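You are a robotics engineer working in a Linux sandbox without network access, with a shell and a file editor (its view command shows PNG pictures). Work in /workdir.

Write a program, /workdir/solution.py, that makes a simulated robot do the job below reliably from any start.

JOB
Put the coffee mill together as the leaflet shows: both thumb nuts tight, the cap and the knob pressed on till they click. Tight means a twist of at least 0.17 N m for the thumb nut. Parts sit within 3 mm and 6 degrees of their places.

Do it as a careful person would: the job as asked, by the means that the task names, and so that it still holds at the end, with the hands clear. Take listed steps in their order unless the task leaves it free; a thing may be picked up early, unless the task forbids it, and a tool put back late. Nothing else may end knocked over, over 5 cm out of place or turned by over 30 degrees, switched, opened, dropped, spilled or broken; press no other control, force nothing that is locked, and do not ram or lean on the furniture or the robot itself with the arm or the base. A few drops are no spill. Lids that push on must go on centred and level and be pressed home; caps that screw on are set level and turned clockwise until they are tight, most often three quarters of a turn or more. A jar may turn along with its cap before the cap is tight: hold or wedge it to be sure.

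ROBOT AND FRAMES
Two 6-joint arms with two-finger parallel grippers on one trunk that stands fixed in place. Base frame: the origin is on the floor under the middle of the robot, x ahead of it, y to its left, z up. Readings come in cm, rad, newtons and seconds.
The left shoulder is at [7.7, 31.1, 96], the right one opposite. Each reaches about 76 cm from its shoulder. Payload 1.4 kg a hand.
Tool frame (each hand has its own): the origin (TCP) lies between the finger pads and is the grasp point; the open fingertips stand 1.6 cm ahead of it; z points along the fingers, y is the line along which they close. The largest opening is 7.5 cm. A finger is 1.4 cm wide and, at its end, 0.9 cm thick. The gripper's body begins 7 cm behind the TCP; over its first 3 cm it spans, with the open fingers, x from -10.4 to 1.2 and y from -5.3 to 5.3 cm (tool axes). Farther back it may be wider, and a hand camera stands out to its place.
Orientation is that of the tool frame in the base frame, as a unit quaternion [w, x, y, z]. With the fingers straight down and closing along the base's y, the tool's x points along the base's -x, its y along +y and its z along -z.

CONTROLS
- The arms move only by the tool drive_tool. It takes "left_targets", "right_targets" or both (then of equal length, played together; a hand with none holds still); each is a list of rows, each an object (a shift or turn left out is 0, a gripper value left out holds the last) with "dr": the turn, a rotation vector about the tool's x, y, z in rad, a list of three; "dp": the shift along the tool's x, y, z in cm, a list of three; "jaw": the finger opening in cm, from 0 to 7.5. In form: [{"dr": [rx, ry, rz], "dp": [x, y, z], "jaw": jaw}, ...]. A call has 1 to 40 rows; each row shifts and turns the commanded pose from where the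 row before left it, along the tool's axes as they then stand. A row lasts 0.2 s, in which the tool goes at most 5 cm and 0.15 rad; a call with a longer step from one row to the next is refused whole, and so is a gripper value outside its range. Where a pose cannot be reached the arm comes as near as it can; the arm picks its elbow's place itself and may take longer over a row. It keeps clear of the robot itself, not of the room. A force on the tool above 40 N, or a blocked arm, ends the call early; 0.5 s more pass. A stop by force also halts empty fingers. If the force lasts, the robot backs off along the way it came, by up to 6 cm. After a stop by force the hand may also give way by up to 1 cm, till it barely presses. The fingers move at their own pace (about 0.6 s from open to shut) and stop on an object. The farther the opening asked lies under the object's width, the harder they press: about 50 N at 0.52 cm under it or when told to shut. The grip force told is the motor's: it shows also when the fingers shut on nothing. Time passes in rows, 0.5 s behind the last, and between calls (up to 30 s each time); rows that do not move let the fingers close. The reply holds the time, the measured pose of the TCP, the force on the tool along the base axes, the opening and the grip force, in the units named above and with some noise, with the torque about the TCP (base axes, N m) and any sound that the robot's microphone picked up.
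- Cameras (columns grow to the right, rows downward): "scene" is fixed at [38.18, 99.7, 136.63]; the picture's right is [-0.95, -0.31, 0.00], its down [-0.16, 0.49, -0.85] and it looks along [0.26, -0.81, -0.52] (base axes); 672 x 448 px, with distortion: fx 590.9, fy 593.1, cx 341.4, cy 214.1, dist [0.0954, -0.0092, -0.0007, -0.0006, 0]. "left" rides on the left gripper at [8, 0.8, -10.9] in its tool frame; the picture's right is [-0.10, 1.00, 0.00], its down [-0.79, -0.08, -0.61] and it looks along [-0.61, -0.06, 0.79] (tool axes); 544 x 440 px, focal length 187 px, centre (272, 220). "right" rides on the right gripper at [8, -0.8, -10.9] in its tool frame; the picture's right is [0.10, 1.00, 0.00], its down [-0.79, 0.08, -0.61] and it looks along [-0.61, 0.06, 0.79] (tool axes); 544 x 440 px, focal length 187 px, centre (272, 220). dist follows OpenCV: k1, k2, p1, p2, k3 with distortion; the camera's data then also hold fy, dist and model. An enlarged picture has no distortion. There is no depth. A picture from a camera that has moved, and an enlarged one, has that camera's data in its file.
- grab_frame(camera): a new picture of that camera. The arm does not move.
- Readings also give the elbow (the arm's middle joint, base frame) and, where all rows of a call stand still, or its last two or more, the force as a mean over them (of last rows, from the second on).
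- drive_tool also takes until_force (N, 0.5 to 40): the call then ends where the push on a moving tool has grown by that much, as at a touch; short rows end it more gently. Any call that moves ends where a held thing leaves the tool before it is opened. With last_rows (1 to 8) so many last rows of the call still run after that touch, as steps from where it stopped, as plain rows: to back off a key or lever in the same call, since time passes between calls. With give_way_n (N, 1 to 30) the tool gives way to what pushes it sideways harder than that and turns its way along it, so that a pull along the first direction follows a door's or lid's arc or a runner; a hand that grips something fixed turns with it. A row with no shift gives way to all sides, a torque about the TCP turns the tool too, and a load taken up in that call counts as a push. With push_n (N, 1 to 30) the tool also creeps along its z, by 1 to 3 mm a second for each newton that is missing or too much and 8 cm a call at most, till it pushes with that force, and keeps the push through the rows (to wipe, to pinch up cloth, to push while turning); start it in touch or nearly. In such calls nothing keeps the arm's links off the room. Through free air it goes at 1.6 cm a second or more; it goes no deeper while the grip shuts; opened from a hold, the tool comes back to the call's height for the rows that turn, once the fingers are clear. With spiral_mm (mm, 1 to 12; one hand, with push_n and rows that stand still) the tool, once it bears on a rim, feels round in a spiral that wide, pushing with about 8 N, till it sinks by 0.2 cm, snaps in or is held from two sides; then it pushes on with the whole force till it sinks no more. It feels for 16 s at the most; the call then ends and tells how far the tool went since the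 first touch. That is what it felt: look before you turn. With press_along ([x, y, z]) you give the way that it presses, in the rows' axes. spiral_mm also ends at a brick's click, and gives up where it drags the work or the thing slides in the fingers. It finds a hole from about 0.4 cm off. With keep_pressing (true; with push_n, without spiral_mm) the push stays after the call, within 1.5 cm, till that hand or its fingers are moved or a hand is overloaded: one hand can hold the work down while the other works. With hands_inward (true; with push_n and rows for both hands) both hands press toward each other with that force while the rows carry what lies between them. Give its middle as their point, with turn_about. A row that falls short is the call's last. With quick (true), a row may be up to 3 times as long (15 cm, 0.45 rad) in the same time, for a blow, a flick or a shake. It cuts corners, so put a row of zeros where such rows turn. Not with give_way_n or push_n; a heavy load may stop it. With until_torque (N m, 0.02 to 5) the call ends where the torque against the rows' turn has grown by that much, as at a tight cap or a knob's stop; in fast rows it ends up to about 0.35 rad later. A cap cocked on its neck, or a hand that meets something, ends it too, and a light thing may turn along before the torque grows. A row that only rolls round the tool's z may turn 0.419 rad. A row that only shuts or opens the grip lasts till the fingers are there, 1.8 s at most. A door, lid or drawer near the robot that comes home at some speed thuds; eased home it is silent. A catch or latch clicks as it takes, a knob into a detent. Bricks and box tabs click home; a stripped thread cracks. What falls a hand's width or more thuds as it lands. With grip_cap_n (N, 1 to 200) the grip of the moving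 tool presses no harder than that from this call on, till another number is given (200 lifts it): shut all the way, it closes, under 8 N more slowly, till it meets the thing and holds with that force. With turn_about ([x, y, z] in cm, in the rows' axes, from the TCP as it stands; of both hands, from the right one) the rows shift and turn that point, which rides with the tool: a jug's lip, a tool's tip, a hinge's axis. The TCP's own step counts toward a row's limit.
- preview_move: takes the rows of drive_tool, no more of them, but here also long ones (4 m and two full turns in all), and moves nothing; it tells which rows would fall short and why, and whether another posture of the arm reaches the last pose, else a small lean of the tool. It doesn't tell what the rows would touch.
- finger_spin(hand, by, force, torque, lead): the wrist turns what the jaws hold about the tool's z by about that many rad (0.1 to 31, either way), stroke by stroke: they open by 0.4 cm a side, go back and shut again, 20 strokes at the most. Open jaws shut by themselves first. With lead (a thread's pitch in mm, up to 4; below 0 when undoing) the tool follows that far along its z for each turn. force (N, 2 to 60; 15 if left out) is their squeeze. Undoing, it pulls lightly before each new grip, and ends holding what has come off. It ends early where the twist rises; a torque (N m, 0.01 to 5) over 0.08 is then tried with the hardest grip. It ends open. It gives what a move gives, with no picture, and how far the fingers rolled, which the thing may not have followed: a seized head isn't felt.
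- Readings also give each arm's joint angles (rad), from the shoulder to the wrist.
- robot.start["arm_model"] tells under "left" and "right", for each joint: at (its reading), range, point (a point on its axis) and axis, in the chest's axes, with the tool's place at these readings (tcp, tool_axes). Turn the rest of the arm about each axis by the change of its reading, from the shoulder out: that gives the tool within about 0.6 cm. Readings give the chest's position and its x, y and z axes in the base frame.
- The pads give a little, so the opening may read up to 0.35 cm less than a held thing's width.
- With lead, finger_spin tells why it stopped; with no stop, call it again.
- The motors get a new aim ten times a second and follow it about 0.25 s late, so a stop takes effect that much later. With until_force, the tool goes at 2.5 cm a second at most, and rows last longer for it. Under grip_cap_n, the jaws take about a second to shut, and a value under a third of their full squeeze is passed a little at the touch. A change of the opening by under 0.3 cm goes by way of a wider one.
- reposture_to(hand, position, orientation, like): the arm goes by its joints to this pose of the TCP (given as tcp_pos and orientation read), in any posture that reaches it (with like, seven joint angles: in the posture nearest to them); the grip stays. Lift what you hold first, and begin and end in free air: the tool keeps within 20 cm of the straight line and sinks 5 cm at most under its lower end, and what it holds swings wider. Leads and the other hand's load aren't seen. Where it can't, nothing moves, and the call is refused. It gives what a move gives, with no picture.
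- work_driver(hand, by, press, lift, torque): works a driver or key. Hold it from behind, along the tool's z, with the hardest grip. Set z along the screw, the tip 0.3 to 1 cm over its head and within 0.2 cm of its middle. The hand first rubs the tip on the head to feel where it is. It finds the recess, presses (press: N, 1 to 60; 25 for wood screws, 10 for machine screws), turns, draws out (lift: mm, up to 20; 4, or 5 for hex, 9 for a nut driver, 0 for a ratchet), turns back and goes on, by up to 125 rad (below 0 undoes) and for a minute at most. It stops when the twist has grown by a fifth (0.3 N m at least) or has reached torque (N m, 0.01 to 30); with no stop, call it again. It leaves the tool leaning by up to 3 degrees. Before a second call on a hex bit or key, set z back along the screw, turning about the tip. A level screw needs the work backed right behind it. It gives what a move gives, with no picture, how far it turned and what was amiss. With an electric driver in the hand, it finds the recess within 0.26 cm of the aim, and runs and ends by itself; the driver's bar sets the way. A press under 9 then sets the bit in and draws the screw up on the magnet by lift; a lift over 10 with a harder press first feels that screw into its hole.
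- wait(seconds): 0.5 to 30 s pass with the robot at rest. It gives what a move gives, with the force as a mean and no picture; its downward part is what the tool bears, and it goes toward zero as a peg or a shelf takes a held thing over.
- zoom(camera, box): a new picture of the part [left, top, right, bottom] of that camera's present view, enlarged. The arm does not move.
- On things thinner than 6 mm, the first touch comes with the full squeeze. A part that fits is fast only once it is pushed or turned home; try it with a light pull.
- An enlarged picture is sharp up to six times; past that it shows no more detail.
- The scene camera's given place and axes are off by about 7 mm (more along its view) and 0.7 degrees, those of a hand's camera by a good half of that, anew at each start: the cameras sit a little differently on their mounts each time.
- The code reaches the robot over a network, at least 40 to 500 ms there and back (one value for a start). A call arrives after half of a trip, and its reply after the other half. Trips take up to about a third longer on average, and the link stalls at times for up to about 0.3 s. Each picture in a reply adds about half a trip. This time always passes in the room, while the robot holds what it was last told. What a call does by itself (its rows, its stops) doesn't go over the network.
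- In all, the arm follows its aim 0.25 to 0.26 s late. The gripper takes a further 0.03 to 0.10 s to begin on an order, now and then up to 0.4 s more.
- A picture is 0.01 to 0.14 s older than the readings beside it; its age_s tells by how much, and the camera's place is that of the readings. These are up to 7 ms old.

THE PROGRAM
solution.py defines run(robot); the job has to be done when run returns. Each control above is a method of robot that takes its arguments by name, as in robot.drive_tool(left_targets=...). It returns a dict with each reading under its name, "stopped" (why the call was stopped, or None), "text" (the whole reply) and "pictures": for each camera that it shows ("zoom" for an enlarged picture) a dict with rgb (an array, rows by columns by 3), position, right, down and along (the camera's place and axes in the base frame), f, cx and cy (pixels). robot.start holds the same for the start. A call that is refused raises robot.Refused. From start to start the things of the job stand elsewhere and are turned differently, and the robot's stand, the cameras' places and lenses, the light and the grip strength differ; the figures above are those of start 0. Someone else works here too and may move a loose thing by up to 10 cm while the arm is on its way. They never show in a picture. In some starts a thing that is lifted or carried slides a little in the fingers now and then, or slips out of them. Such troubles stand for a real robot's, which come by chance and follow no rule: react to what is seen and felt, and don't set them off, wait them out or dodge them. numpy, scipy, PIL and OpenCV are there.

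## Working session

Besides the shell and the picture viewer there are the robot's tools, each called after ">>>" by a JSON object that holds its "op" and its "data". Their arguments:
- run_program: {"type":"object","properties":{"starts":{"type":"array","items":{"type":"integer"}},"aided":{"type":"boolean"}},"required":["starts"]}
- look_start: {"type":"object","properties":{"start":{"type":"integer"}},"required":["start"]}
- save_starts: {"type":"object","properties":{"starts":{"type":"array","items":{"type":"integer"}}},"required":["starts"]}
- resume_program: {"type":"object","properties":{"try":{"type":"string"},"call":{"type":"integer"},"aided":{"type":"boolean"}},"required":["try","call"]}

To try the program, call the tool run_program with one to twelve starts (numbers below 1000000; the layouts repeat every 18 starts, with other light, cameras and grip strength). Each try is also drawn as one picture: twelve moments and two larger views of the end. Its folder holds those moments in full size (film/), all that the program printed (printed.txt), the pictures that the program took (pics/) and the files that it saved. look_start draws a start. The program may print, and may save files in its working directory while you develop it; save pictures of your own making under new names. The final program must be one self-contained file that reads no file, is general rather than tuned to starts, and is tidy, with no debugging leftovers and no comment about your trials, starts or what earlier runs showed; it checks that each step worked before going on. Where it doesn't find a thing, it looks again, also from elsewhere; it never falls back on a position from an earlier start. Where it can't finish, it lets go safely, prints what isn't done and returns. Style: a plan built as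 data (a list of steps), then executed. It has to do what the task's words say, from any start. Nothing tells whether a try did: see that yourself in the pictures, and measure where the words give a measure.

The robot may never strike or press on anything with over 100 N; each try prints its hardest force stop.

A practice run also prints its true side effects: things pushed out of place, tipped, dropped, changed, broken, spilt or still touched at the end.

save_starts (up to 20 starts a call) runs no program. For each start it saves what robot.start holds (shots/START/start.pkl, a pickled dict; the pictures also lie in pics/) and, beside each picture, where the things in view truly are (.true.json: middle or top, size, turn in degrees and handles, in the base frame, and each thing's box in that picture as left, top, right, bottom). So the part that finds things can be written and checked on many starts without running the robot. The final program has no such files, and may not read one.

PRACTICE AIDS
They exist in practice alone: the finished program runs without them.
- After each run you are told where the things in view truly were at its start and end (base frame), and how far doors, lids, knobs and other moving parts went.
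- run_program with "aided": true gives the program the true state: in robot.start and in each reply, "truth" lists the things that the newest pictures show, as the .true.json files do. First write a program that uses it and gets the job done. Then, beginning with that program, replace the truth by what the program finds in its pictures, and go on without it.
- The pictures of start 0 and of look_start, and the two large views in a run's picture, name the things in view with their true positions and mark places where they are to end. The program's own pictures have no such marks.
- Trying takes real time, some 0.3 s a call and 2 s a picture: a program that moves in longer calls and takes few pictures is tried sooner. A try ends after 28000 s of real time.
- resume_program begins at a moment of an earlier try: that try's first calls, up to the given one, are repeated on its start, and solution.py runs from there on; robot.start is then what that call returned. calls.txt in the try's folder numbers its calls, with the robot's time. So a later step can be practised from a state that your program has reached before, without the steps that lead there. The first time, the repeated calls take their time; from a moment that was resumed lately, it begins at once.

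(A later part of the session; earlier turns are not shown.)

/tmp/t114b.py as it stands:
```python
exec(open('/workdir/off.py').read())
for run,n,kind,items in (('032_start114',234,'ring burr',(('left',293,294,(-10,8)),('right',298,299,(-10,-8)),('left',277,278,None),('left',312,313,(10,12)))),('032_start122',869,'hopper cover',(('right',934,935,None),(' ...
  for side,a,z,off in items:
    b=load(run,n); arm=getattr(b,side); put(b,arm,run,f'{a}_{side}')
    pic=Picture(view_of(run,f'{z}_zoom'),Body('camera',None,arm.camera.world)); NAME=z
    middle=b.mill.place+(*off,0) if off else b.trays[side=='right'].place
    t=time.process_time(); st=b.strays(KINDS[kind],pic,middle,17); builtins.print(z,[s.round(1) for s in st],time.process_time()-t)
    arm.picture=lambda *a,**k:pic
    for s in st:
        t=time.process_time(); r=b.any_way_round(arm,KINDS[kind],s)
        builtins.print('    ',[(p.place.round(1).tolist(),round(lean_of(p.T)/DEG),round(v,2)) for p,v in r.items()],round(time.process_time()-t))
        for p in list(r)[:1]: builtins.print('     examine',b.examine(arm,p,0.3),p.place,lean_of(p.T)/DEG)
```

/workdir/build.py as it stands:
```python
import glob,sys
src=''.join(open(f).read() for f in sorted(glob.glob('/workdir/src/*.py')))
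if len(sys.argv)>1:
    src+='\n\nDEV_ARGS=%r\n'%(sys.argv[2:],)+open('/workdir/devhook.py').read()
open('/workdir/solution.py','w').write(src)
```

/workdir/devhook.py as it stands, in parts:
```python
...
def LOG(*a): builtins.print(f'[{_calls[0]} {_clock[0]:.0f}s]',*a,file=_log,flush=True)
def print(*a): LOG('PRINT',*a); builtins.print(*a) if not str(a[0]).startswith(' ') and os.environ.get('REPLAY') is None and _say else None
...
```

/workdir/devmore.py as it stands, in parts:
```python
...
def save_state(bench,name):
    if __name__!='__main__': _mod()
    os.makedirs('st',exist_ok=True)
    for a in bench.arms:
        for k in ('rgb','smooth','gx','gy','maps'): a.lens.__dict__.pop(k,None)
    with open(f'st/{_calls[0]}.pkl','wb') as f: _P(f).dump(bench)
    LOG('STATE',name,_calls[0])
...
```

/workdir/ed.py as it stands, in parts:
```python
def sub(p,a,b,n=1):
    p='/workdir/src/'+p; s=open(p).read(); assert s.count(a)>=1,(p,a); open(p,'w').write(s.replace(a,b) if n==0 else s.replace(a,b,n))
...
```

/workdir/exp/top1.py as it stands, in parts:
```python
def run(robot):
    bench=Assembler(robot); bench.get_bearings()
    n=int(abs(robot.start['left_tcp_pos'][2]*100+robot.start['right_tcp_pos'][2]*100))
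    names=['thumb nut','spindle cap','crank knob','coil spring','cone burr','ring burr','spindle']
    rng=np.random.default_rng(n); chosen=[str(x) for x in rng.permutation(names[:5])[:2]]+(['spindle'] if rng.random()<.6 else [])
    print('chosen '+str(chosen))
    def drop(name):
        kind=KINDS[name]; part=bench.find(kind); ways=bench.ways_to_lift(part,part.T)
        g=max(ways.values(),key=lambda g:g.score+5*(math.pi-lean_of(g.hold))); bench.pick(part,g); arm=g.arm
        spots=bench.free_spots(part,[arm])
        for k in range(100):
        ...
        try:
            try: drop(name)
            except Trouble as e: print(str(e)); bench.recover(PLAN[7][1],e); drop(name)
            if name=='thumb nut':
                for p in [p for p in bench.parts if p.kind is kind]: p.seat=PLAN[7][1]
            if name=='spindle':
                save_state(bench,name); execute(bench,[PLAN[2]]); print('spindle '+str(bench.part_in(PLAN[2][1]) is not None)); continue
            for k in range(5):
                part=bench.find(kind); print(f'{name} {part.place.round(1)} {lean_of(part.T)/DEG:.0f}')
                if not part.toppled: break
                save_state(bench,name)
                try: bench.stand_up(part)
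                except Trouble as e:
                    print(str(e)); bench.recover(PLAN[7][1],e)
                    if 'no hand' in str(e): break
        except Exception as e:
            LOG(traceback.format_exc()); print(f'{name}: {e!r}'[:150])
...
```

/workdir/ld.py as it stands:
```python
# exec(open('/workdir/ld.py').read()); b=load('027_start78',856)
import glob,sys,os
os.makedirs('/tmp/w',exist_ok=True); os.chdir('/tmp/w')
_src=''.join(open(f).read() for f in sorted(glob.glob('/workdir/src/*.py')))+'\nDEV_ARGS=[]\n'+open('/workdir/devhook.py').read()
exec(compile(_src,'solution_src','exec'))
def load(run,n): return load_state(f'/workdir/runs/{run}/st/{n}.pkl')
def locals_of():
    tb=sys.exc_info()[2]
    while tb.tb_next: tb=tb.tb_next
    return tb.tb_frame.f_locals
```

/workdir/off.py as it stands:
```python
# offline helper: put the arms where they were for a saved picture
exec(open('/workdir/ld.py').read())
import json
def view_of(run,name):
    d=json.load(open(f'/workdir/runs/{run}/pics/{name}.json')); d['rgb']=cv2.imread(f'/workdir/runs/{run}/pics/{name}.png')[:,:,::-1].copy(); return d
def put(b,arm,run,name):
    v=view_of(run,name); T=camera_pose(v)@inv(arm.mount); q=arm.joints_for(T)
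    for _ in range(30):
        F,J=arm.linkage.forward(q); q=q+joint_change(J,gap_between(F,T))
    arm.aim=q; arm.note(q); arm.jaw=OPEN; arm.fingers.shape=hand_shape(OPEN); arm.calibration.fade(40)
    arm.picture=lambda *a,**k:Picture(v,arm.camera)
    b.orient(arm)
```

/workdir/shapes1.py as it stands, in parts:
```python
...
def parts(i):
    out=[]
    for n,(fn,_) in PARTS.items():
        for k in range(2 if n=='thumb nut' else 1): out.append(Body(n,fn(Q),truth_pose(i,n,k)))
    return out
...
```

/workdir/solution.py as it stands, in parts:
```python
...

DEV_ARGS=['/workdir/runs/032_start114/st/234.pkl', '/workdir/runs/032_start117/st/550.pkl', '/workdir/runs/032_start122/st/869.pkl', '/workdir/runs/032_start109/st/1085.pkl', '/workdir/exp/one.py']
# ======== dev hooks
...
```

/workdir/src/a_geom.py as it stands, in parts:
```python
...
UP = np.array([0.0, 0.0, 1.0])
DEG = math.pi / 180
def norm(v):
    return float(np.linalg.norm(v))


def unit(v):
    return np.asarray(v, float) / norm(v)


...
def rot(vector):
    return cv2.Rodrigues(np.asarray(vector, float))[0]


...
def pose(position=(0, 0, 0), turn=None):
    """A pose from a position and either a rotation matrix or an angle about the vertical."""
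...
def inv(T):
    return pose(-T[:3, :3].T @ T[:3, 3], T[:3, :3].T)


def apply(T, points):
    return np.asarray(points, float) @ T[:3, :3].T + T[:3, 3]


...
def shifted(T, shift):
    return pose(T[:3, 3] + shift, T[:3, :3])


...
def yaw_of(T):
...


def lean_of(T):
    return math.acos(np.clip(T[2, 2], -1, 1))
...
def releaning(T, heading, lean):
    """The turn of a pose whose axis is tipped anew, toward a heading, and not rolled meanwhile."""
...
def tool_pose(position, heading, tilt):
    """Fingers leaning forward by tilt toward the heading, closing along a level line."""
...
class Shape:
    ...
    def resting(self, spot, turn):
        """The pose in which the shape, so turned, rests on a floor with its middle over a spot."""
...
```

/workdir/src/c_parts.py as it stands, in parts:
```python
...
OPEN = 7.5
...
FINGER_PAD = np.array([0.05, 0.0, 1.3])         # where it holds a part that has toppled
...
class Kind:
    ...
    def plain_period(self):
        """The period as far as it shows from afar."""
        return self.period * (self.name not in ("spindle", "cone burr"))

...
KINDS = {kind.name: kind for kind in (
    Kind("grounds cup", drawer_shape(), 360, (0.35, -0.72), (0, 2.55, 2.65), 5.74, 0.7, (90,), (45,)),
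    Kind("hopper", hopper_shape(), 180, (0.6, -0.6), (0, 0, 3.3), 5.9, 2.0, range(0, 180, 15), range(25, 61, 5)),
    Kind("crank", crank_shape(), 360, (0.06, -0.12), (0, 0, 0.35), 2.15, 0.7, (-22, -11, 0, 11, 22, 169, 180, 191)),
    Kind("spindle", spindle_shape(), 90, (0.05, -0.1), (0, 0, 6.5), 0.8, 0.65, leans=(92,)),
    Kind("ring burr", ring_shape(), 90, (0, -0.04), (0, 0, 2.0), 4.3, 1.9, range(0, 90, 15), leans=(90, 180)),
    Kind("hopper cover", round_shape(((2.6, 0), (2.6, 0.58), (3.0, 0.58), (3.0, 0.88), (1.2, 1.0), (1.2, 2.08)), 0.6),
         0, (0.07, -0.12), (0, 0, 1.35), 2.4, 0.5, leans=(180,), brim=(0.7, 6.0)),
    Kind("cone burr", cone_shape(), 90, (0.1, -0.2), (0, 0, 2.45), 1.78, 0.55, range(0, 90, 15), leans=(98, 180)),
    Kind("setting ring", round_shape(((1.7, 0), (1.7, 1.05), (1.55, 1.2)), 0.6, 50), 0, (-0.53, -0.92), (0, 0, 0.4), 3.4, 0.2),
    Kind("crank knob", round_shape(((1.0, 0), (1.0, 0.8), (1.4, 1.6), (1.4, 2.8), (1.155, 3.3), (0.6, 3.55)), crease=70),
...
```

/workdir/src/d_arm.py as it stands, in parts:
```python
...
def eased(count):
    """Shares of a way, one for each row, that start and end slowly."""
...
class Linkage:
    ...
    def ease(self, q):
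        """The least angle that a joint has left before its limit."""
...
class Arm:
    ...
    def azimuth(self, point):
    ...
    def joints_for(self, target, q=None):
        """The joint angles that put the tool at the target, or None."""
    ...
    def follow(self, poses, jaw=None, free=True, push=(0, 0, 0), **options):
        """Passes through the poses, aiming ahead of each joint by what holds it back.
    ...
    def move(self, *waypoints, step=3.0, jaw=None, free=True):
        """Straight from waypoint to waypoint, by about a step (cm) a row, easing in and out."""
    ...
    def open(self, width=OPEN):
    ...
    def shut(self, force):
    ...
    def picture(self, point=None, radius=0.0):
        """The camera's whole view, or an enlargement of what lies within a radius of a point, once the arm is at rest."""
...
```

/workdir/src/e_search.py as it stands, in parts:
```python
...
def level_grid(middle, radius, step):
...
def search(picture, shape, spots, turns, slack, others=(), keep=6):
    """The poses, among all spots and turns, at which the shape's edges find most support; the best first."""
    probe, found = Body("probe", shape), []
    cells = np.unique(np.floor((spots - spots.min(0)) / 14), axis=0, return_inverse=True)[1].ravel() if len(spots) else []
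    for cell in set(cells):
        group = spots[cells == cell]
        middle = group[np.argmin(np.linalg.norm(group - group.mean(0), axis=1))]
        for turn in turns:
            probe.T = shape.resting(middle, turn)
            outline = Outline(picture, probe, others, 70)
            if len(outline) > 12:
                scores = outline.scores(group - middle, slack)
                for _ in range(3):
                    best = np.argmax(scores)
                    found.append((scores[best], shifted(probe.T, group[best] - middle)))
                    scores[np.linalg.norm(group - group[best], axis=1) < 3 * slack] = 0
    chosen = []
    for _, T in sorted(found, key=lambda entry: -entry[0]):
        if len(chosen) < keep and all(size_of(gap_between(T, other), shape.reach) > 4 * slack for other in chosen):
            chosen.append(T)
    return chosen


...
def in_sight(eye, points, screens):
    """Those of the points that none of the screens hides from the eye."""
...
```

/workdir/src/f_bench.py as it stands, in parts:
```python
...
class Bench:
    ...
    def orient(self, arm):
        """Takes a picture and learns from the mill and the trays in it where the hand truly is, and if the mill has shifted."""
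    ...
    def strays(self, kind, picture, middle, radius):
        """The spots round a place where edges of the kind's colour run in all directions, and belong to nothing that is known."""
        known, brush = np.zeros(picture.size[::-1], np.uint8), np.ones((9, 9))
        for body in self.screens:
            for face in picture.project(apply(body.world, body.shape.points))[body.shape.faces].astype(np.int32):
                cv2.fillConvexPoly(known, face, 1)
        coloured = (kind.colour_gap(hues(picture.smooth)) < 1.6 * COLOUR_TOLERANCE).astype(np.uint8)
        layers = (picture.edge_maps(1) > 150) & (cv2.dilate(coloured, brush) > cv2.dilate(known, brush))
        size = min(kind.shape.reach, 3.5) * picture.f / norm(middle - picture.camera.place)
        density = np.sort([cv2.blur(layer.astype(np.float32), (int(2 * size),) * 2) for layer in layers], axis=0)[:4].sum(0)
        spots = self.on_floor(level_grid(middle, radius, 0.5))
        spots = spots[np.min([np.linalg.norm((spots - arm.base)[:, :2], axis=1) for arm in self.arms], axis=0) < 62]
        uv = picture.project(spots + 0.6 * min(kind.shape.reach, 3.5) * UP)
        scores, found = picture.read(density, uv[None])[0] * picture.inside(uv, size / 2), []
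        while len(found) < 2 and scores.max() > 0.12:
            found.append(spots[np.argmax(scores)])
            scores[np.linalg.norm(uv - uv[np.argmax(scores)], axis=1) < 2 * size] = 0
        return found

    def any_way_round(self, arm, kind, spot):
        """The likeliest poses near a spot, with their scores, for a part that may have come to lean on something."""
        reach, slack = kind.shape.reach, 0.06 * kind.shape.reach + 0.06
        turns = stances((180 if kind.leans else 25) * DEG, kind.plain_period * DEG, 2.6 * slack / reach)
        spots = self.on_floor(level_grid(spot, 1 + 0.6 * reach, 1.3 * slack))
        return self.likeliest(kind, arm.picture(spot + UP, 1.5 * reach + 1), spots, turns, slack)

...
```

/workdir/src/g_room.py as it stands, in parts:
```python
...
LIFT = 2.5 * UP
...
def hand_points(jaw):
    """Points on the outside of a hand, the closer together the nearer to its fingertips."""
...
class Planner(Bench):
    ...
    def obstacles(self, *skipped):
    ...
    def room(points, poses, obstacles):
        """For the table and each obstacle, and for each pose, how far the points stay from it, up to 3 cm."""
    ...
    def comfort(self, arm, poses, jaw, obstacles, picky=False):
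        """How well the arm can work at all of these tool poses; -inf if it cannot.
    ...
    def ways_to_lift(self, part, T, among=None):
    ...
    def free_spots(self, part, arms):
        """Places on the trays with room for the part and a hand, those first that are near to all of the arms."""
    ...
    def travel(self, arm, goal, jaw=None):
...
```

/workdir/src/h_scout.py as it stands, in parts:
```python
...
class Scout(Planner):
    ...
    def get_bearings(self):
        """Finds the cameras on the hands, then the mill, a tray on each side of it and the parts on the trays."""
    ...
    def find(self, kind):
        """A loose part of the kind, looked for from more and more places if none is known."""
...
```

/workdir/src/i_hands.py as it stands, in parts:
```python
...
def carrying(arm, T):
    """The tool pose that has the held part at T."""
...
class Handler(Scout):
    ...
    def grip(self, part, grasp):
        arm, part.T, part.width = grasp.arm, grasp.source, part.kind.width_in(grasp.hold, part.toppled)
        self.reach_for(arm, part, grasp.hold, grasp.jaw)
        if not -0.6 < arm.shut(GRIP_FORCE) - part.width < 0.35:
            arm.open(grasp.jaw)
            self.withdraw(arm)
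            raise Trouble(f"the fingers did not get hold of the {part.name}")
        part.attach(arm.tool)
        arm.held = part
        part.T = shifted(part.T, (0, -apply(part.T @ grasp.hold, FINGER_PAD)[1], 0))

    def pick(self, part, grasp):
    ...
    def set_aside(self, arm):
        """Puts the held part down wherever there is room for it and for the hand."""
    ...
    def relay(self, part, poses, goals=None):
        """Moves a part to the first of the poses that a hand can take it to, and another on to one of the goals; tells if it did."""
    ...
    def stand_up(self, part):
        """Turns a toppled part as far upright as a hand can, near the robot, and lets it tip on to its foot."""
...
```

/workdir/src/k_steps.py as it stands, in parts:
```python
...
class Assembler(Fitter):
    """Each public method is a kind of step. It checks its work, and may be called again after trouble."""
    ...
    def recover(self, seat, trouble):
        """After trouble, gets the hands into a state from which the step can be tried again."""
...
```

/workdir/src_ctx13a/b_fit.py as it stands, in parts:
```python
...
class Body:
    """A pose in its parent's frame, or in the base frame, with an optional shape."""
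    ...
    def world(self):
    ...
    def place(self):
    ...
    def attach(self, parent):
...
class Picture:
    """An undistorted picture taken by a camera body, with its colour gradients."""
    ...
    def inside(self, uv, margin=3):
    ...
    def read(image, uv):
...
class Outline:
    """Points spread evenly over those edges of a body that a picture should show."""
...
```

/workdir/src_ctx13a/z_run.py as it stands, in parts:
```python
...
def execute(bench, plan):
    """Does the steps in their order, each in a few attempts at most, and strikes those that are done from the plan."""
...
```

```bash
cd /workdir; sed -i 's/if not -0.6 < arm.shut(GRIP_FORCE)/if not -0.42 < arm.shut(GRIP_FORCE)/' src/i_hands.py; cat > exp/top2.py <<'EOF'
def run(robot):
    bench=Assembler(robot); bench.get_bearings()
    n=int(abs(robot.start['left_tcp_pos'][2]*100+robot.start['right_tcp_pos'][2]*100)); rng=np.random.default_rng(n)
    seats={s.part:s for _,s in PLAN}
    def take(name):
        part=bench.find(KINDS[name]); ways=bench.ways_to_lift(part,part.T)
        g=max(ways.values(),key=lambda g:g.score+5*(math.pi-lean_of(g.hold))); bench.pick(part,g); return part,g.arm
    def let_go(arm,part):
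        arm.held=None; part.attach(None); bench.parts.remove(part); arm.open(); arm.move(shifted(arm.T,4*UP))
    def flip(name):
        part,arm=take(name); best=None
        for spot in bench.free_spots(part,[arm])[:8]:
            for tilt in range(-90,-10,10):
              for h in (6,8,10):
                for aside in (0,.5,-.5,2.6,-2.6):
                    T=tool_pose(spot+h*UP,arm.azimuth(spot)+aside,tilt*DEG); qs=[arm.joints_for(T),arm.joints_for(shifted(T,4*UP))]
                    if all(q is not None and arm.linkage.ease(q)>.1 for q in qs) and bench.room(hand_points(7.5),[T],bench.obstacles(part)).min()>.8:
                        s=lean_of(T@part.T)/DEG-3*h
                        if best is None or s>best[0]: best=s,T
        bench.travel(arm,best[1]); LOG('DROP',name,part.place,lean_of(part.world)/DEG); let_go(arm,part)
    def on_rim(name):
        part,arm=take(name); tray=min(bench.trays,key=lambda t:norm(t.place-arm.base)); opts=[]
        for x in np.arange(-10,10.1,2):
            for y in (-1,1):
                for T in [pose(apply(tray.T,(x,y*(16+rng.uniform(.15,.5)*min(part.shape.high[:2])),1.1)),yaw_of(part.world)+a) for a in (0,.5,-.5)]:
                    if bench.room(part.kind.skin,[T],[o for o in bench.solids if o is not part])[:-1].min()>2.5:
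                        opts.append((bench.comfort(arm,[carrying(arm,T)],OPEN,bench.obstacles(part)),T))
        T=max(opts,key=lambda o:o[0])[1]; bench.travel(arm,carrying(arm,shifted(T,LIFT))); bench.orient(arm); arm.move(carrying(arm,T),step=1)
        LOG('DROP',name,part.place); let_go(arm,part)
    def mend(name):
        seat=seats[name]; save_state(bench,name)
        for k in range(4):
            try:
                part=bench.find(KINDS[name]); print(f'{name} {part.place.round(1)} {lean_of(part.T)/DEG:.0f}')
                if part.toppled: bench.stand_up(part); continue
                if part.askew: p,arm=take(name); bench.set_aside(arm); continue
                return k
            except Trouble as e:
                print(str(e)[:70]); bench.recover(seat,e)
                if 'nowhere' in str(e): return 9
    def safely(f,*a):
        try: return f(*a)
        except Exception as e:
            LOG(traceback.format_exc()); print(f'{a}: {e!r}'[:120])
            with contextlib.suppress(Exception): bench.recover(PLAN[7][1],e)
    name=str(rng.choice(['ring burr','setting ring','hopper','cone burr']))
    safely(on_rim,name); safely(mend,name)
    for _ in range(2):
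        safely(flip,'hopper cover')
        if safely(mend,'hopper cover')!=0: break
    execute(bench,[PLAN[2],PLAN[-2]])
EOF
python build.py dev /workdir/exp/top2.py
```

```text
(no output)
```

>>> {"op": "run_program", "data": {"starts": [109,97,122,114]}}

```text
start 109: the program ran to its end; ended at 997 s after 276 calls; force stops 0; side effects: none; picture: runs/036_start109/film.png
truly, at the start (base frame, cm): coffee mill middle [54.9, 15.1, 79.6], turned -83.0 degrees; grounds cup middle [46.3, 46.3, 76.6], turned -88.0 degrees; mill spindle middle [65.2, 33.5, 81.4], turned -88.0 degrees; cone burr middle [55.7, 33.2, 76.3], turned -88.0 degrees; coil spring middle [57.3, 42.2, 75.7], turned -88.0 degrees; ring burr middle [45.7, 32.7, 76.0], turned -88.0 degrees; bean hopper middle [64.0, -13.4, 77.2], turned -84.0 degrees; hopper cover middle [53.5, -9.4, 75.5], turned -84.0 degrees; setting ring middle [45.2, -26.6, 75.1], turned -84.0 degrees; mill crank middle [44.2, -16.9, 76.8], turned -84.0 degrees; thumb nut middle [63.6, 49.0, 75.3], turned -88.0 degrees; thumb nut middle [63.8, 42.5, 75.3], turned -88.0 degrees; spindle cap middle [54.3, -16.9, 75.3], turned -84.0 degrees; crank knob middle [55.0, -23.9, 76.3], turned -84.0 degrees; duster middle [47.4, 62.4, 74.7]; burr tray middle [53.9, 40.1, 75.1], turned -88.0 degrees
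truly, at the end (base frame, cm): coffee mill middle [54.9, 15.1, 79.6], turned -83.0 degrees; grounds cup middle [46.3, 46.3, 76.6], turned -88.0 degrees; mill spindle middle [55.0, 15.1, 87.0], turned -83.0 degrees; cone burr middle [55.7, 33.2, 76.3], turned -88.0 degrees; coil spring middle [57.3, 42.2, 75.7], turned -88.0 degrees; ring burr middle [70.9, 50.9, 76.2], turned -59.0 degrees; bean hopper middle [64.0, -13.4, 77.2], turned -84.0 degrees; hopper cover middle [50.2, -9.4, 75.5], turned -84.0 degrees; setting ring middle [45.2, -26.6, 75.1], turned -84.0 degrees; thumb nut middle [63.6, 49.0, 75.3], turned -88.0 degrees; thumb nut middle [63.8, 42.5, 75.3], turned -88.0 degrees; spindle cap middle [55.0, 15.1, 93.8], turned -50.0 degrees; crank knob middle [55.0, -23.9, 76.3], turned -84.0 degrees; crank tray middle [54.2, -16.4, 74.9], turned -84.0 degrees; burr tray middle [53.9, 40.1, 75.1], turned -88.0 degrees; mill leaflet middle [85.6, 32.4, 87.3], turned -86.0 degrees
the ring burr is nowhere to be seen
('hopper cover',): Trouble('the hopper cover is not where it was')
hopper cover [46.9 -9.2 74.6] 0
('hopper cover',): TypeError("'NoneType' object is not subscriptable")
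hopper cover [ 49.2 -10.2  74.5] 0

start 97: the program ran to its end; ended at 448 s after 209 calls; force stops 0; side effects: none; picture: runs/036_start97/film.png
truly, at the start (base frame, cm): coffee mill middle [55.1, 9.2, 79.6], turned -100.0 degrees; grounds cup middle [45.8, 40.9, 76.6], turned -89.0 degrees; mill spindle middle [64.3, 27.6, 81.4], turned -89.0 degrees; cone burr middle [54.8, 27.5, 76.3], turned -89.0 degrees; coil spring middle [56.7, 36.5, 75.7], turned -89.0 degrees; ring burr middle [44.8, 27.4, 76.0], turned -89.0 degrees; bean hopper middle [64.4, -20.8, 77.2], turned -90.0 degrees; hopper cover middle [54.4, -15.9, 75.5], turned -90.0 degrees; setting ring middle [44.4, -32.1, 75.1], turned -90.0 degrees; mill crank middle [44.4, -22.4, 76.8], turned -90.0 degrees; thumb nut middle [63.2, 43.1, 75.3], turned -89.0 degrees; thumb nut middle [63.2, 36.6, 75.3], turned -89.0 degrees; spindle cap middle [54.4, -23.4, 75.3], turned -90.0 degrees; crank knob middle [54.4, -30.4, 76.3], turned -90.0 degrees; duster middle [47.4, 57.4, 74.7]; burr tray middle [53.2, 34.5, 75.1], turned -89.0 degrees
truly, at the end (base frame, cm): coffee mill middle [55.1, 9.2, 79.6], turned -100.0 degrees; grounds cup middle [45.8, 40.9, 76.6], turned -89.0 degrees; mill spindle middle [55.1, 9.2, 87.0], turned -101.0 degrees; cone burr middle [54.8, 27.5, 76.3], turned -89.0 degrees; coil spring middle [56.7, 36.5, 75.7], turned -89.0 degrees; ring burr middle [70.6, 44.5, 76.1], turned -90.0 degrees; bean hopper middle [64.4, -20.8, 77.2], turned -90.0 degrees; hopper cover middle [51.6, -15.5, 75.5], turned -93.0 degrees; setting ring middle [44.4, -32.1, 75.1], turned -90.0 degrees; mill crank middle [44.4, -22.4, 76.8], turned -90.0 degrees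; thumb nut middle [63.2, 43.1, 75.3], turned -89.0 degrees; thumb nut middle [63.2, 36.6, 75.3], turned -89.0 degrees; spindle cap middle [55.1, 9.2, 93.8], turned -58.0 degrees; crank knob middle [54.4, -30.4, 76.3], turned -90.0 degrees; burr tray middle [53.2, 34.5, 75.1], turned -89.0 degrees; crank tray middle [54.4, -22.9, 74.9], turned -90.0 degrees
ring burr [70.1 44.1 74.8] 19
('ring burr',): ValueError('max() iterable argument is empty')
('hopper cover',): TypeError("'NoneType' object is not subscriptable")
hopper cover [ 51.1 -16.1  74.5] 0
('hopper cover',): TypeError("'NoneType' object is not subscriptable")
hopper cover [ 51.1 -16.   74.6] 0

start 122: the program ran to its end; ended at 370 s after 245 calls; force stops 0; side effects: none; picture: runs/036_start122/film.png
truly, at the start (base frame, cm): coffee mill middle [52.6, 8.5, 79.6], turned -91.0 degrees; grounds cup middle [47.4, 41.7, 76.6], turned -94.0 degrees; mill spindle middle [64.8, 27.0, 81.4], turned -94.0 degrees; cone burr middle [55.4, 27.6, 76.3], turned -94.0 degrees; coil spring middle [58.0, 36.4, 75.7], turned -94.0 degrees; ring burr middle [45.4, 28.3, 76.0], turned -94.0 degrees; bean hopper middle [66.7, -22.3, 77.2], turned -106.0 degrees; hopper cover middle [58.5, -14.7, 75.5], turned -106.0 degrees; setting ring middle [44.3, -27.4, 75.1], turned -106.0 degrees; mill crank middle [47.1, -18.1, 76.8], turned -106.0 degrees; thumb nut middle [64.9, 42.5, 75.3], turned -94.0 degrees; thumb nut middle [64.4, 36.0, 75.3], turned -94.0 degrees; spindle cap middle [56.4, -21.9, 75.3], turned -106.0 degrees; crank knob middle [54.4, -28.6, 76.3], turned -106.0 degrees; duster middle [47.4, 57.4, 74.7]; burr tray middle [54.3, 34.7, 75.1], turned -94.0 degrees
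truly, at the end (base frame, cm): coffee mill middle [52.6, 8.5, 79.6], turned -91.0 degrees; grounds cup middle [47.4, 41.7, 76.6], turned -94.0 degrees; mill spindle middle [52.7, 8.5, 87.0], turned -91.0 degrees; cone burr middle [55.4, 27.6, 76.3], turned -94.0 degrees; coil spring middle [58.0, 36.4, 75.7], turned -94.0 degrees; ring burr middle [45.4, 28.3, 76.0], turned -94.0 degrees; bean hopper middle [64.2, -20.7, 77.2], turned -89.0 degrees; setting ring middle [44.3, -27.4, 75.1], turned -106.0 degrees; mill crank middle [47.0, -18.1, 76.8], turned -106.0 degrees; thumb nut middle [64.9, 42.5, 75.3], turned -94.0 degrees; thumb nut middle [64.4, 36.0, 75.3], turned -94.0 degrees; spindle cap middle [52.7, 8.5, 93.8], turned -63.0 degrees; crank knob middle [54.4, -28.6, 76.3], turned -106.0 degrees; burr tray middle [54.3, 34.7, 75.1], turned -94.0 degrees; crank tray middle [56.5, -21.4, 74.9], turned -106.0 degrees; duster middle [47.4, 57.4, 74.7]
hopper [ 70.7 -34.5  74.7] 15
hopper [ 64.5 -21.   74.5] 0
('hopper cover',): TypeError("'NoneType' object is not subscriptable")
hopper cover [ 55.8 -13.8  74.5] 0
('hopper cover',): TypeError("'NoneType' object is not subscriptable")
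hopper cover [ 55.9 -13.6  74.5] 0

start 114: the program ran to its end; ended at 504 s after 278 calls; force stops 0; side effects: none; picture: runs/036_start114/film.png
truly, at the start (base frame, cm): coffee mill middle [54.9, 4.8, 79.6], turned -117.0 degrees; grounds cup middle [46.3, 41.3, 76.6], turned -91.0 degrees; mill spindle middle [64.4, 27.6, 81.4], turned -91.0 degrees; cone burr middle [54.9, 27.7, 76.3], turned -91.0 degrees; coil spring middle [57.0, 36.7, 75.7], turned -91.0 degrees; ring burr middle [44.9, 27.8, 76.0], turned -91.0 degrees; bean hopper middle [64.4, -20.1, 77.2], turned -85.0 degrees; hopper cover middle [54.0, -16.0, 75.5], turned -85.0 degrees; setting ring middle [45.5, -33.1, 75.1], turned -85.0 degrees; mill crank middle [44.7, -23.4, 76.8], turned -85.0 degrees; thumb nut middle [63.6, 43.1, 75.3], turned -91.0 degrees; thumb nut middle [63.5, 36.6, 75.3], turned -91.0 degrees; spindle cap middle [54.7, -23.5, 75.3], turned -85.0 degrees; crank knob middle [55.3, -30.5, 76.3], turned -85.0 degrees; duster middle [47.4, 57.4, 74.7]; burr tray middle [53.5, 34.7, 75.1], turned -91.0 degrees
truly, at the end (base frame, cm): coffee mill middle [54.9, 4.8, 79.6], turned -117.0 degrees; grounds cup middle [46.3, 41.3, 76.6], turned -91.0 degrees; mill spindle middle [54.9, 4.8, 87.0], turned -116.0 degrees; cone burr middle [72.7, 36.3, 75.1], turned -92.0 degrees; coil spring middle [57.0, 36.7, 75.7], turned -91.0 degrees; ring burr middle [44.9, 27.8, 76.0], turned -91.0 degrees; bean hopper middle [64.4, -20.1, 77.2], turned -85.0 degrees; hopper cover middle [50.8, -15.8, 75.5], turned -85.0 degrees; setting ring middle [45.5, -33.1, 75.1], turned -85.0 degrees; mill crank middle [44.7, -23.4, 76.8], turned -85.0 degrees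; thumb nut middle [63.6, 43.1, 75.3], turned -91.0 degrees; thumb nut middle [63.5, 36.6, 75.3], turned -91.0 degrees; spindle cap middle [54.9, 4.8, 93.8], turned -69.0 degrees; crank knob middle [55.3, -30.5, 76.3], turned -85.0 degrees; burr tray middle [53.5, 34.7, 75.1], turned -91.0 degrees; crank tray middle [54.7, -23.0, 74.9], turned -85.0 degrees
the cone burr is nowhere to be seen
('hopper cover',): TypeError("'NoneType' object is not subscriptable")
hopper cover [ 51.7 -15.4  74.5] 0
('hopper cover',): TypeError("'NoneType' object is not subscriptable")
hopper cover [ 51.9 -15.3  74.5] 0
```

```bash
cd /workdir; for s in 109 97 122 114; do echo == $s; grep -E "TEXT|pick spindle cap|cpu [0-9.]+$" runs/036_start$s/log.txt | grep -v "route\|find \|stops so far: [0-9]*'\]" | cut -c1-200 | tail -22; done; grep -A12 "course" runs/036_start109/log.txt | tail -14 | cut -c1-200
```

```text
== 109
[90 380s]   strays ring burr [[60.3, 21.1, 83.4], [39.3, 28.1, 74.0]] cpu 0.1
[93 400s]   anyway [] cpu 26.7
[94 400s]   anyway [([37.6, 30.6, 77.3], 121, 0.51)] cpu 28.4
[98 459s]   strays ring burr [[60.3, 19.1, 83.4], [60.8, 10.1, 83.4]] cpu 0.1
[101 481s]   anyway [([61.2, 18.1, 87.1], 149, 0.56)] cpu 31.3
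[103 481s]   anyway [([61.1, 10.1, 87.1], 148, 0.54)] cpu 29.3
[109 546s]   strays ring burr [[40.8, 53.1, 74.0], [64.3, 48.1, 74.5]] cpu 0.1
[112 575s]   anyway [] cpu 30.3
[113 575s]   anyway [] cpu 22.6
[116 631s]   strays ring burr [[37.8, -29.4, 74.5]] cpu 0.1
[117 631s]   anyway [] cpu 20.9
[123 686s]   strays ring burr [] cpu 0.1
[128 695s]   strays ring burr [] cpu 0.1
[140 731s]   strays ring burr [[64.7, 48.8, 74.5]] cpu 0.1
[143 753s]   anyway [] cpu 19.5
[143 753s]   strays hopper cover [[64.7, 48.8, 74.5]] cpu 0.1
[144 753s]   anyway [] cpu 2.5
[148 780s]   strays ring burr [[45.3, -8.5, 74.5]] cpu 0.1
[149 780s]   anyway [] cpu 29.6
[226 938s] pick spindle cap left score 1.04 tilt 50 heads [-45.   -11.24]
[259 987s]    TEXT ['heard: snap'] None
[276 996s] cpu 763.9369690279999
== 97
[50 111s]   strays ring burr [[66.4, 42.7, 74.5], [53.9, 50.7, 74.0]] cpu 0.1
[53 133s]   anyway [([69.9, 44.0, 75.0], 19, 0.69), ([70.0, 44.0, 75.0], 19, 0.68)] cpu 27.1
[57 162s]   anyway [] cpu 29.7
[149 359s] pick spindle cap right score 1.00 tilt 50 heads [-0.  31.7]
[188 427s]    TEXT ['heard: snap'] None
[209 445s] cpu 187.163705638
== 122
[52 99s]   strays hopper [] cpu 0.1
[55 108s]   strays hopper [[66.2, -37.7, 74.5], [67.7, -30.7, 74.5]] cpu 0.1
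[56 108s]   anyway [([70.5, -34.5, 74.9], 15, 0.74), ([70.6, -34.5, 74.8], 15, 0.74), ([69.3, -34.5, 75.6], 16, 0.56)] cpu 2.2
[58 108s]   anyway [([70.7, -34.5, 74.7], 15, 0.73), ([70.3, -34.5, 74.9], 16, 0.59), ([70.7, -34.5, 74.7], 15, 0.58)] cpu 2.8
[188 298s] pick spindle cap right score 1.15 tilt 45 heads [ 0.   42.24]
[223 353s]    TEXT ['heard: snap'] None
[245 368s] cpu 121.825248554
== 114
[70 158s]   strays cone burr [[67.3, 35.9, 74.5], [55.3, 51.4, 74.0]] cpu 0.1
[71 158s]   anyway [] cpu 4.1
[72 158s]   anyway [] cpu 2.8
[76 179s]   strays cone burr [] cpu 0.1
[80 193s]   strays cone burr [[32.9, 0.9, 74.0]] cpu 0.1
[81 193s]   anyway [] cpu 3.4
[85 210s]   strays cone burr [[62.4, 10.4, 83.4], [33.4, 12.9, 74.0]] cpu 0.1
[86 210s]   anyway [([62.7, 6.0, 85.1], 63, 0.53), ([60.2, 10.8, 84.2], 26, 0.51)] cpu 2.4
[88 210s]   anyway [([33.3, 9.7, 74.8], 48, 0.5)] cpu 2.5
[92 228s]   strays cone burr [[38.9, 48.9, 74.0], [54.4, 51.4, 74.0]] cpu 0.1
[93 228s]   anyway [] cpu 3.2
[94 228s]   anyway [] cpu 3.5
[98 251s]   strays cone burr [[40.9, -35.6, 74.0], [52.4, -51.6, 74.0]] cpu 0.1
[99 251s]   anyway [] cpu 2.7
[100 251s]   anyway [] cpu 3.2
[104 270s]   strays cone burr [[66.9, 23.9, 74.5]] cpu 0.1
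[105 270s]   anyway [] cpu 3.5
[108 288s]   strays cone burr [[63.9, 9.4, 83.4]] cpu 0.1
[109 288s]   anyway [] cpu 2.8
[211 430s] pick spindle cap right score 1.20 tilt 45 heads [15.   32.99]
[254 487s]    TEXT ['heard: snap'] None
[278 502s] cpu 264.170518813
--
[257 984s]   course True [-0.15  0.17 -0.13 -0.23 -0.1   0.  ]
[258 986s]    play left 2 at [54.14 14.56 94.5 ] lag [-0.02  2.83  2.2   6.21 -0.53  0.27] sag [ 0.02 -0.04 -0.06 -0.    0.04 -0.06] F [ 0.6 -0.8  6.6] jaw 1.69
[259 987s]    TEXT ['heard: snap'] None
[259 987s]    play left 2 at [54.08 14.55 94.33] lag [-0.04  3.56  2.16  8.24 -0.93  0.22] sag [ 0.02 -0.04 -0.06 -0.    0.04 -0.06] F [-0.2 -0.4  7. ] jaw 1.69
[260 988s]    play left 1 at [54.17 14.43 94.6 ] lag [-0.07  0.21 -0.    0.41 -0.02 -0.11] sag [ 0.02 -0.04 -0.06 -0.    0.04 -0.06] F [ 0.1 -0.6 -1.1] jaw 1.69
[261 988s]    creep left 0.09 elbow 102
[263 988s]   learn left surprise [-0.06  0.05 -0.06] [-0.03  0.04 -0.01] rest 0.001 {'spindle cap': 0.79, 'mill': 0.75, 'spindle': 0.79}
[263 988s]   learn right surprise [-0.03 -0.03 -0.05] [-0.16 -0.01  0.05] rest 0.017 {'spindle cap': 0.79, 'mill': 0.75, 'spindle': 0.79}
[263 988s]   sight {'spindle cap': [0.67, 0.84, 0.73], 'mill': [0.76, 0.73], 'spindle': [0.69, 0.85, 0.83]} inhand [ 0.01 -0.01  0.16  0.29  0.12 -0.75] part [-0.11 -0.2  19.03 -0.05  0.31 74.61] guid
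[264 990s]    play left 1 at [54.33 14.32 94.53] lag [ 0.13  0.46 -0.   -0.43  0.    0.02] sag [ 0.02 -0.04 -0.06 -0.    0.04 -0.06] F [-1.7  0.1  0.3] jaw 1.69
[265 990s]    creep left 0.12 elbow 101
[267 990s]   learn left surprise [ 0.02  0.04 -0.02] [-0.03  0.    0.03] rest 0.004 {'spindle cap': 0.8, 'mill': 0.74, 'spindle': 0.79}
[267 990s]   learn right surprise [-0.01 -0.02 -0.01] [-0.05 -0.03  0.02] rest 0.006 {'spindle cap': 0.8, 'mill': 0.74, 'spindle': 0.79}
```

```bash
cd /workdir; export OMP_NUM_THREADS=1; cat > /tmp/prof.py <<'EOF'
exec(open('/workdir/off.py').read())
import cProfile,pstats
run='032_start114'; b=load(run,234); arm=b.left; put(b,arm,run,'293_left')
pic=Picture(view_of(run,'294_zoom'),Body('camera',None,arm.camera.world)); arm.picture=lambda *a,**k:pic
cProfile.run("r=b.any_way_round(arm,KINDS['ring burr'],np.array([39.6,21.5,74]))",'/tmp/p.out')
builtins.print([(p.place.round(1).tolist(),round(lean_of(p.T)/DEG),round(v,2)) for p,v in r.items()])
pstats.Stats('/tmp/p.out').sort_stats('cumtime').print_stats(14)
EOF
python /tmp/prof.py 2>&1 | cut -c1-150 | tail -26
```

```text
[([40.9, 21.1, 77.3], 121, 0.71), ([40.8, 21.1, 77.5], 120, 0.71), ([41.0, 21.0, 77.3], 122, 0.69)]
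Tue Dec 22 00:34:48 2026    /tmp/p.out

         4811360 function calls (4788150 primitive calls) in 32.924 seconds

   Ordered by: cumulative time
   List reduced from 288 to 14 due to restriction <14>

   ncalls  tottime  percall  cumtime  percall filename:lineno(function)
        1    0.000    0.000   32.929   32.929 {built-in method builtins.exec}
        1    0.000    0.000   32.929   32.929 <string>:1(<module>)
        1    0.000    0.000   32.929   32.929 solution_src:2424(g)
        1    0.000    0.000   32.928   32.928 solution_src:1315(any_way_round)
        1    0.005    0.005   32.783   32.783 solution_src:1269(likeliest)
        1    0.386    0.386   32.240   32.240 solution_src:1069(search)
     2538    2.305    0.001   19.561    0.008 solution_src:328(__init__)
    53634    5.076    0.000   12.085    0.000 solution_src:208(hides)
     2520    3.296    0.001   11.606    0.005 solution_src:393(scores)
   111616    3.254    0.000    3.254    0.000 {method 'reduce' of 'numpy.ufunc' objects}
     5082    0.827    0.000    2.577    0.001 solution_src:276(inside)
    12906    2.484    0.000    2.484    0.000 solution_src:270(pixels)
```

```bash
cd /workdir; export OMP_NUM_THREADS=1; cat > /tmp/e4.py <<'EOF'
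exec(open('/workdir/ed.py').read())
sub('e_search.py','''        for turn in turns:
            probe.T = shape.resting(middle, turn)
            outline = Outline(picture, probe, others, 70)
''','''        cloud = middle + shape.reach * np.vstack([level_grid(UP * z, 1, 0.25) for z in (0, 0.5, 1, 1.5, 2)])
        screens = [body for body in others if len(in_sight(picture.camera.place, cloud, [body])) < len(cloud)]
        for turn in turns:
            probe.T = shape.resting(middle, turn)
            outline = Outline(picture, probe, screens, 70)
''')
sub('f_bench.py','2.6 * slack / reach','3 * slack / reach')
sub('f_bench.py','''picture.read(density, uv[None])[0] * picture.inside(uv, size / 2), []''','''picture.read(density * (known == 0), uv[None])[0] * picture.inside(uv, size / 2), []''')
sub('f_bench.py','''level_grid(spot, 1 + 0.6 * reach, 1.3 * slack)''','''level_grid(spot, 1 + 0.6 * reach, 1.6 * slack)''')
EOF
python /tmp/e4.py; python /tmp/t114b.py 2>&1 | tail -40
cat > /tmp/tflip.py <<'EOF'
exec(open('/workdir/ld.py').read())
b=load('036_start97',int(sorted(os.listdir('/workdir/runs/036_start97/st'),key=lambda s:int(s[:-4]))[0][:-4]))
part=[p for p in b.parts if p.name=='hopper cover'][0]; ways=b.ways_to_lift(part,part.T)
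g=max(ways.values(),key=lambda g:g.score+5*(math.pi-lean_of(g.hold))); arm=g.arm; H=inv(g.hold); builtins.print(180-lean_of(g.hold)/DEG); out=[]
for spot in b.free_spots(part,[arm])[:4]:
  for tilt in range(-60,101,20):
    for roll in (0,120,-120,150,-150,180):
      for h in (6,9):
        T=tool_pose(spot+h*UP,arm.azimuth(spot),tilt*DEG)@pose(turn=roll*DEG); q=arm.joints_for(T)
        if q is not None and b.room(hand_points(7.5),[T],b.obstacles(part)).min()>.8: out.append((round(lean_of(T@H)/DEG),tilt,roll,h,spot.round().tolist(),round(arm.linkage.ease(q),2)))
for o in sorted(out)[-12:]: builtins.print(o)
builtins.print(arm.linkage.limits)
EOF
python /tmp/tflip.py
```

```text
294 [array([39.6, 21.5, 74. ])] 0.15097546200000012
     [([40.9, 21.1, 77.4], 119, 0.72), ([40.9, 21.1, 77.4], 121, 0.71), ([40.9, 21.1, 77.3], 119, 0.71)] 11
     examine 0.7159402980885816 [40.81 21.12 77.49] 119.56600038270783
299 [array([57.6, 13.5, 83.4]), array([62.1,  6. , 83.4])] 0.1209871420000006
     [([59.6, 12.0, 86.5], 96, np.float64(0.58))] 12
     examine 0.5322261321392573 [59.81 12.1  86.4 ] 95.2741992913122
     [] 12
278 [array([41.3, 22. , 74. ]), array([51.8, 52. , 74. ])] 0.13490061099999906
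     [] 11
     [([50.8, 50.9, 77.4], 116, 0.54)] 11
     examine 0.4577147800166807 [50.65 50.85 77.47] 115.93077119462771
313 [] 0.15242887299999808
935 [array([57.7, -4.7, 74. ])] 0.14997840399999518
     [([57.9, -2.8, 76.3], 173, 0.59), ([57.2, -3.2, 76.3], 170, 0.57), ([57.2, -3.1, 76.3], 170, 0.56)] 2
     examine 0.5812201802063929 [57.87 -2.75 76.35] 173.61294091833335
955 [array([55.4, -5. , 74. ]), array([32.4, 11.5, 74. ])] 0.1531167420000017
     [([57.9, -2.6, 76.2], 175, 0.64), ([57.9, -2.7, 76.2], 175, 0.63), ([57.7, -2.7, 76.2], 179, 0.56)] 2
     examine 0.640918969615556 [57.95 -2.63 76.17] 175.1157754608847
     [([34.2, 11.1, 77.1], 113, 0.52)] 2
     examine 0.5013625921476416 [34.1  10.97 77.26] 113.308042877557
969 [array([58.4, -3.6, 74. ])] 0.12817248300000017
     [([57.8, -2.8, 76.3], 178, 0.62), ([57.9, -2.8, 76.2], 179, 0.57), ([57.4, -3.0, 76.2], 167, 0.56)] 2
     examine 0.6229032971533052 [57.82 -2.79 76.3 ] 178.47889738734256
50.0
(76, 40, -120, 6, [51.0, -18.0, 74.0], 0.07)
(76, 40, -120, 6, [56.0, -18.0, 74.0], 0.06)
(76, 40, -120, 9, [51.0, -18.0, 74.0], 0.07)
(76, 40, -120, 9, [56.0, -18.0, 74.0], 0.06)
(76, 40, 120, 6, [43.0, 27.0, 74.0], 0.01)
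(76, 40, 120, 6, [51.0, -18.0, 74.0], 0.02)
(76, 40, 120, 6, [56.0, -18.0, 74.0], 0.02)
(76, 40, 120, 9, [43.0, 27.0, 74.0], 0.01)
(76, 40, 120, 9, [51.0, -18.0, 74.0], 0.02)
(76, 40, 120, 9, [56.0, -18.0, 74.0], 0.02)
(91, 60, -120, 9, [51.0, -18.0, 74.0], 0.05)
(91, 60, -120, 9, [56.0, -18.0, 74.0], 0.04)
[[-2.58 -1.54  0.39 -1.54  0.03 -2.06]
 [ 3.02  2.06  3.05  1.54  3.11  2.06]]
```

```bash
cd /workdir; export OMP_NUM_THREADS=1; python - <<'EOF'
s=open('/workdir/exp/top2.py').read()
a=s.index("    def flip(name):"); b=s.index("    def on_rim")
s=s[:a]+'''    def flip(name):
        part=bench.find(KINDS[name]); part.toppled=True
        places=[(spot,arm.azimuth(spot)+turn*DEG) for arm in bench.arms for spot in bench.free_spots(part,[arm])[:3] for turn in (0,180)]
        poses=[part.shape.resting(spot,releaning(part.T,h,lean*DEG)) for lean in (55,45,35) for spot,h in places]
        rel=bench.release
        def release(arm):
            skin=apply(part.world,part.kind.skin); grip=apply(arm.T,FINGER_PAD); rim=skin[part.kind.skin[:,2]>.5]; edge=rim[np.argmin(rim[:,2])]
            turn=(lean_of(part.world)-125*DEG)*unit(np.cross(part.world[:3,2],UP)); arm.shut(4)
            arm.follow([shifted(arm.T,rot(s*turn)@(grip-edge)+edge-grip) for s in eased(14)],free=False,push=-3*UP)
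            arm.picture(part.place,5); rel(arm)
        bench.release=release
        try: print('staged '+str(bench.relay(part,poses)))
        finally: del bench.release
'''+s[b:]
s=s.replace("for x in np.arange(-10,10.1,2):","for x in np.arange(-12,12.1,2):").replace("(x,y*(16+rng.uniform(.15,.5)*min(part.shape.high[:2])),1.1)","(y*(13+rng.uniform(.15,.5)*min(part.shape.high[:2])),x,1.1)").replace("if bench.room(part.kind.skin","if 42<T[0,3]<57 and bench.room(part.kind.skin")
s=s.replace("['ring burr','setting ring','hopper','cone burr']","['ring burr','setting ring','cone burr']")
s=s.replace('''    for _ in range(2):
        safely(flip,'hopper cover')
        if safely(mend,'hopper cover')!=0: break
    execute(bench,[PLAN[2],PLAN[-2]])
''','''    safely(flip,'hopper cover'); safely(mend,'hopper cover')
''')
open('/workdir/exp/top3.py','w').write(s)
EOF
cat > /tmp/tflip.py <<'EOF'
exec(open('/tmp/tsu.py').read().split("if __name__")[0])
b=load('036_start97',int(sorted(os.listdir('/workdir/runs/036_start97/st'),key=lambda s:int(s[:-4]))[0][:-4]))
part=[p for p in b.parts if p.name=='hopper cover'][0]; part.toppled=True; bench=b
places=[(spot,arm.azimuth(spot)+turn*DEG) for arm in bench.arms for spot in bench.free_spots(part,[arm])[:3] for turn in (0,180)]
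poses=[part.shape.resting(spot,releaning(part.T,h,lean*DEG)) for lean in (55,45,35) for spot,h in places]
t=time.process_time(); builtins.print(bench.relay(part,poses),time.process_time()-t)
EOF
python /tmp/tflip.py; python build.py dev /workdir/exp/top3.py
```

```text
   PICK left score -0.5 tilt src 50 (head -45, z [ 0.54 -0.54 -0.64]) goal (head 1, z [-0.09  0.03 -1.  ]) lean 0->55 at [42. 30. 77.]
True 9.128162092
```

>>> {"op": "run_program", "data": {"starts": [97,122]}}

```text
start 97: the program ran to its end; ended at 320 s after 114 calls; force stops 0; side effects: none; picture: runs/037_start97/film.png
truly, at the start (base frame, cm): coffee mill middle [55.1, 9.2, 79.6], turned -100.0 degrees; grounds cup middle [45.8, 40.9, 76.6], turned -89.0 degrees; mill spindle middle [64.3, 27.6, 81.4], turned -89.0 degrees; cone burr middle [54.8, 27.5, 76.3], turned -89.0 degrees; coil spring middle [56.7, 36.5, 75.7], turned -89.0 degrees; ring burr middle [44.8, 27.4, 76.0], turned -89.0 degrees; bean hopper middle [64.4, -20.8, 77.2], turned -90.0 degrees; hopper cover middle [54.4, -15.9, 75.5], turned -90.0 degrees; setting ring middle [44.4, -32.1, 75.1], turned -90.0 degrees; mill crank middle [44.4, -22.4, 76.8], turned -90.0 degrees; thumb nut middle [63.2, 43.1, 75.3], turned -89.0 degrees; thumb nut middle [63.2, 36.6, 75.3], turned -89.0 degrees; spindle cap middle [54.4, -23.4, 75.3], turned -90.0 degrees; crank knob middle [54.4, -30.4, 76.3], turned -90.0 degrees; duster middle [47.4, 57.4, 74.7]; burr tray middle [53.2, 34.5, 75.1], turned -89.0 degrees
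truly, at the end (base frame, cm): coffee mill middle [55.1, 9.2, 79.6], turned -100.0 degrees; grounds cup middle [45.8, 40.9, 76.6], turned -89.0 degrees; mill spindle middle [64.3, 27.6, 81.4], turned -89.0 degrees; cone burr middle [55.8, 27.3, 76.3], turned -91.0 degrees; coil spring middle [56.7, 36.5, 75.7], turned -89.0 degrees; ring burr middle [41.2, 26.9, 76.0], turned -89.0 degrees; bean hopper middle [64.4, -20.8, 77.2], turned -90.0 degrees; hopper cover middle [50.5, 31.5, 75.5], turned -43.0 degrees; setting ring middle [44.4, -32.1, 75.1], turned -90.0 degrees; mill crank middle [44.4, -22.4, 76.8], turned -90.0 degrees; thumb nut middle [63.2, 43.1, 75.3], turned -89.0 degrees; thumb nut middle [63.2, 36.6, 75.3], turned -89.0 degrees; spindle cap middle [54.4, -23.4, 75.3], turned -90.0 degrees; crank knob middle [54.4, -30.4, 76.3], turned -90.0 degrees; burr tray middle [53.3, 34.5, 75.1], turned -89.0 degrees; crank tray middle [54.4, -22.9, 74.9], turned -90.0 degrees
ring burr [45.3 20.6 75.1] 17
ring burr [41.2 26.8 74.5] 0
('hopper cover',): Trouble('the left arm does not reach that far')
hopper cover [50.6 31.1 76.8] 57
the hopper cover is not where it was
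hopper cover [50.6 31.3 74.6] 0

start 122: the program ran to its end; ended at 226 s after 115 calls; force stops 0; side effects: none; picture: runs/037_start122/film.png
truly, at the start (base frame, cm): coffee mill middle [52.6, 8.5, 79.6], turned -91.0 degrees; grounds cup middle [47.4, 41.7, 76.6], turned -94.0 degrees; mill spindle middle [64.8, 27.0, 81.4], turned -94.0 degrees; cone burr middle [55.4, 27.6, 76.3], turned -94.0 degrees; coil spring middle [58.0, 36.4, 75.7], turned -94.0 degrees; ring burr middle [45.4, 28.3, 76.0], turned -94.0 degrees; bean hopper middle [66.7, -22.3, 77.2], turned -106.0 degrees; hopper cover middle [58.5, -14.7, 75.5], turned -106.0 degrees; setting ring middle [44.3, -27.4, 75.1], turned -106.0 degrees; mill crank middle [47.1, -18.1, 76.8], turned -106.0 degrees; thumb nut middle [64.9, 42.5, 75.3], turned -94.0 degrees; thumb nut middle [64.4, 36.0, 75.3], turned -94.0 degrees; spindle cap middle [56.4, -21.9, 75.3], turned -106.0 degrees; crank knob middle [54.4, -28.6, 76.3], turned -106.0 degrees; duster middle [47.4, 57.4, 74.7]; burr tray middle [54.3, 34.7, 75.1], turned -94.0 degrees
truly, at the end (base frame, cm): coffee mill middle [52.6, 8.5, 79.6], turned -91.0 degrees; grounds cup middle [47.4, 41.7, 76.6], turned -94.0 degrees; mill spindle middle [64.8, 27.0, 81.4], turned -94.0 degrees; cone burr middle [55.4, 27.6, 76.3], turned -94.0 degrees; coil spring middle [58.0, 36.4, 75.7], turned -94.0 degrees; ring burr middle [45.4, 28.3, 76.0], turned -94.0 degrees; bean hopper middle [66.7, -22.3, 77.2], turned -106.0 degrees; hopper cover middle [55.2, -13.1, 75.5], turned -158.0 degrees; setting ring middle [47.0, -9.6, 75.1], turned 177.0 degrees; mill crank middle [47.1, -18.1, 76.8], turned -106.0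 degrees; thumb nut middle [64.9, 42.5, 75.3], turned -94.0 degrees; thumb nut middle [64.4, 36.0, 75.3], turned -94.0 degrees; spindle cap middle [56.4, -21.9, 75.3], turned -106.0 degrees; crank knob middle [54.4, -28.6, 76.3], turned -106.0 degrees; crank tray middle [56.5, -21.4, 74.9], turned -106.0 degrees; burr tray middle [54.3, 34.7, 75.1], turned -94.0 degrees
setting ring [49.2 -5.4 75. ] 28
setting ring [46.9 -9.6 74.6] 0
('hopper cover',): Trouble('the right arm does not reach that far')
hopper cover [ 55.4 -13.3  74.5] 0
```

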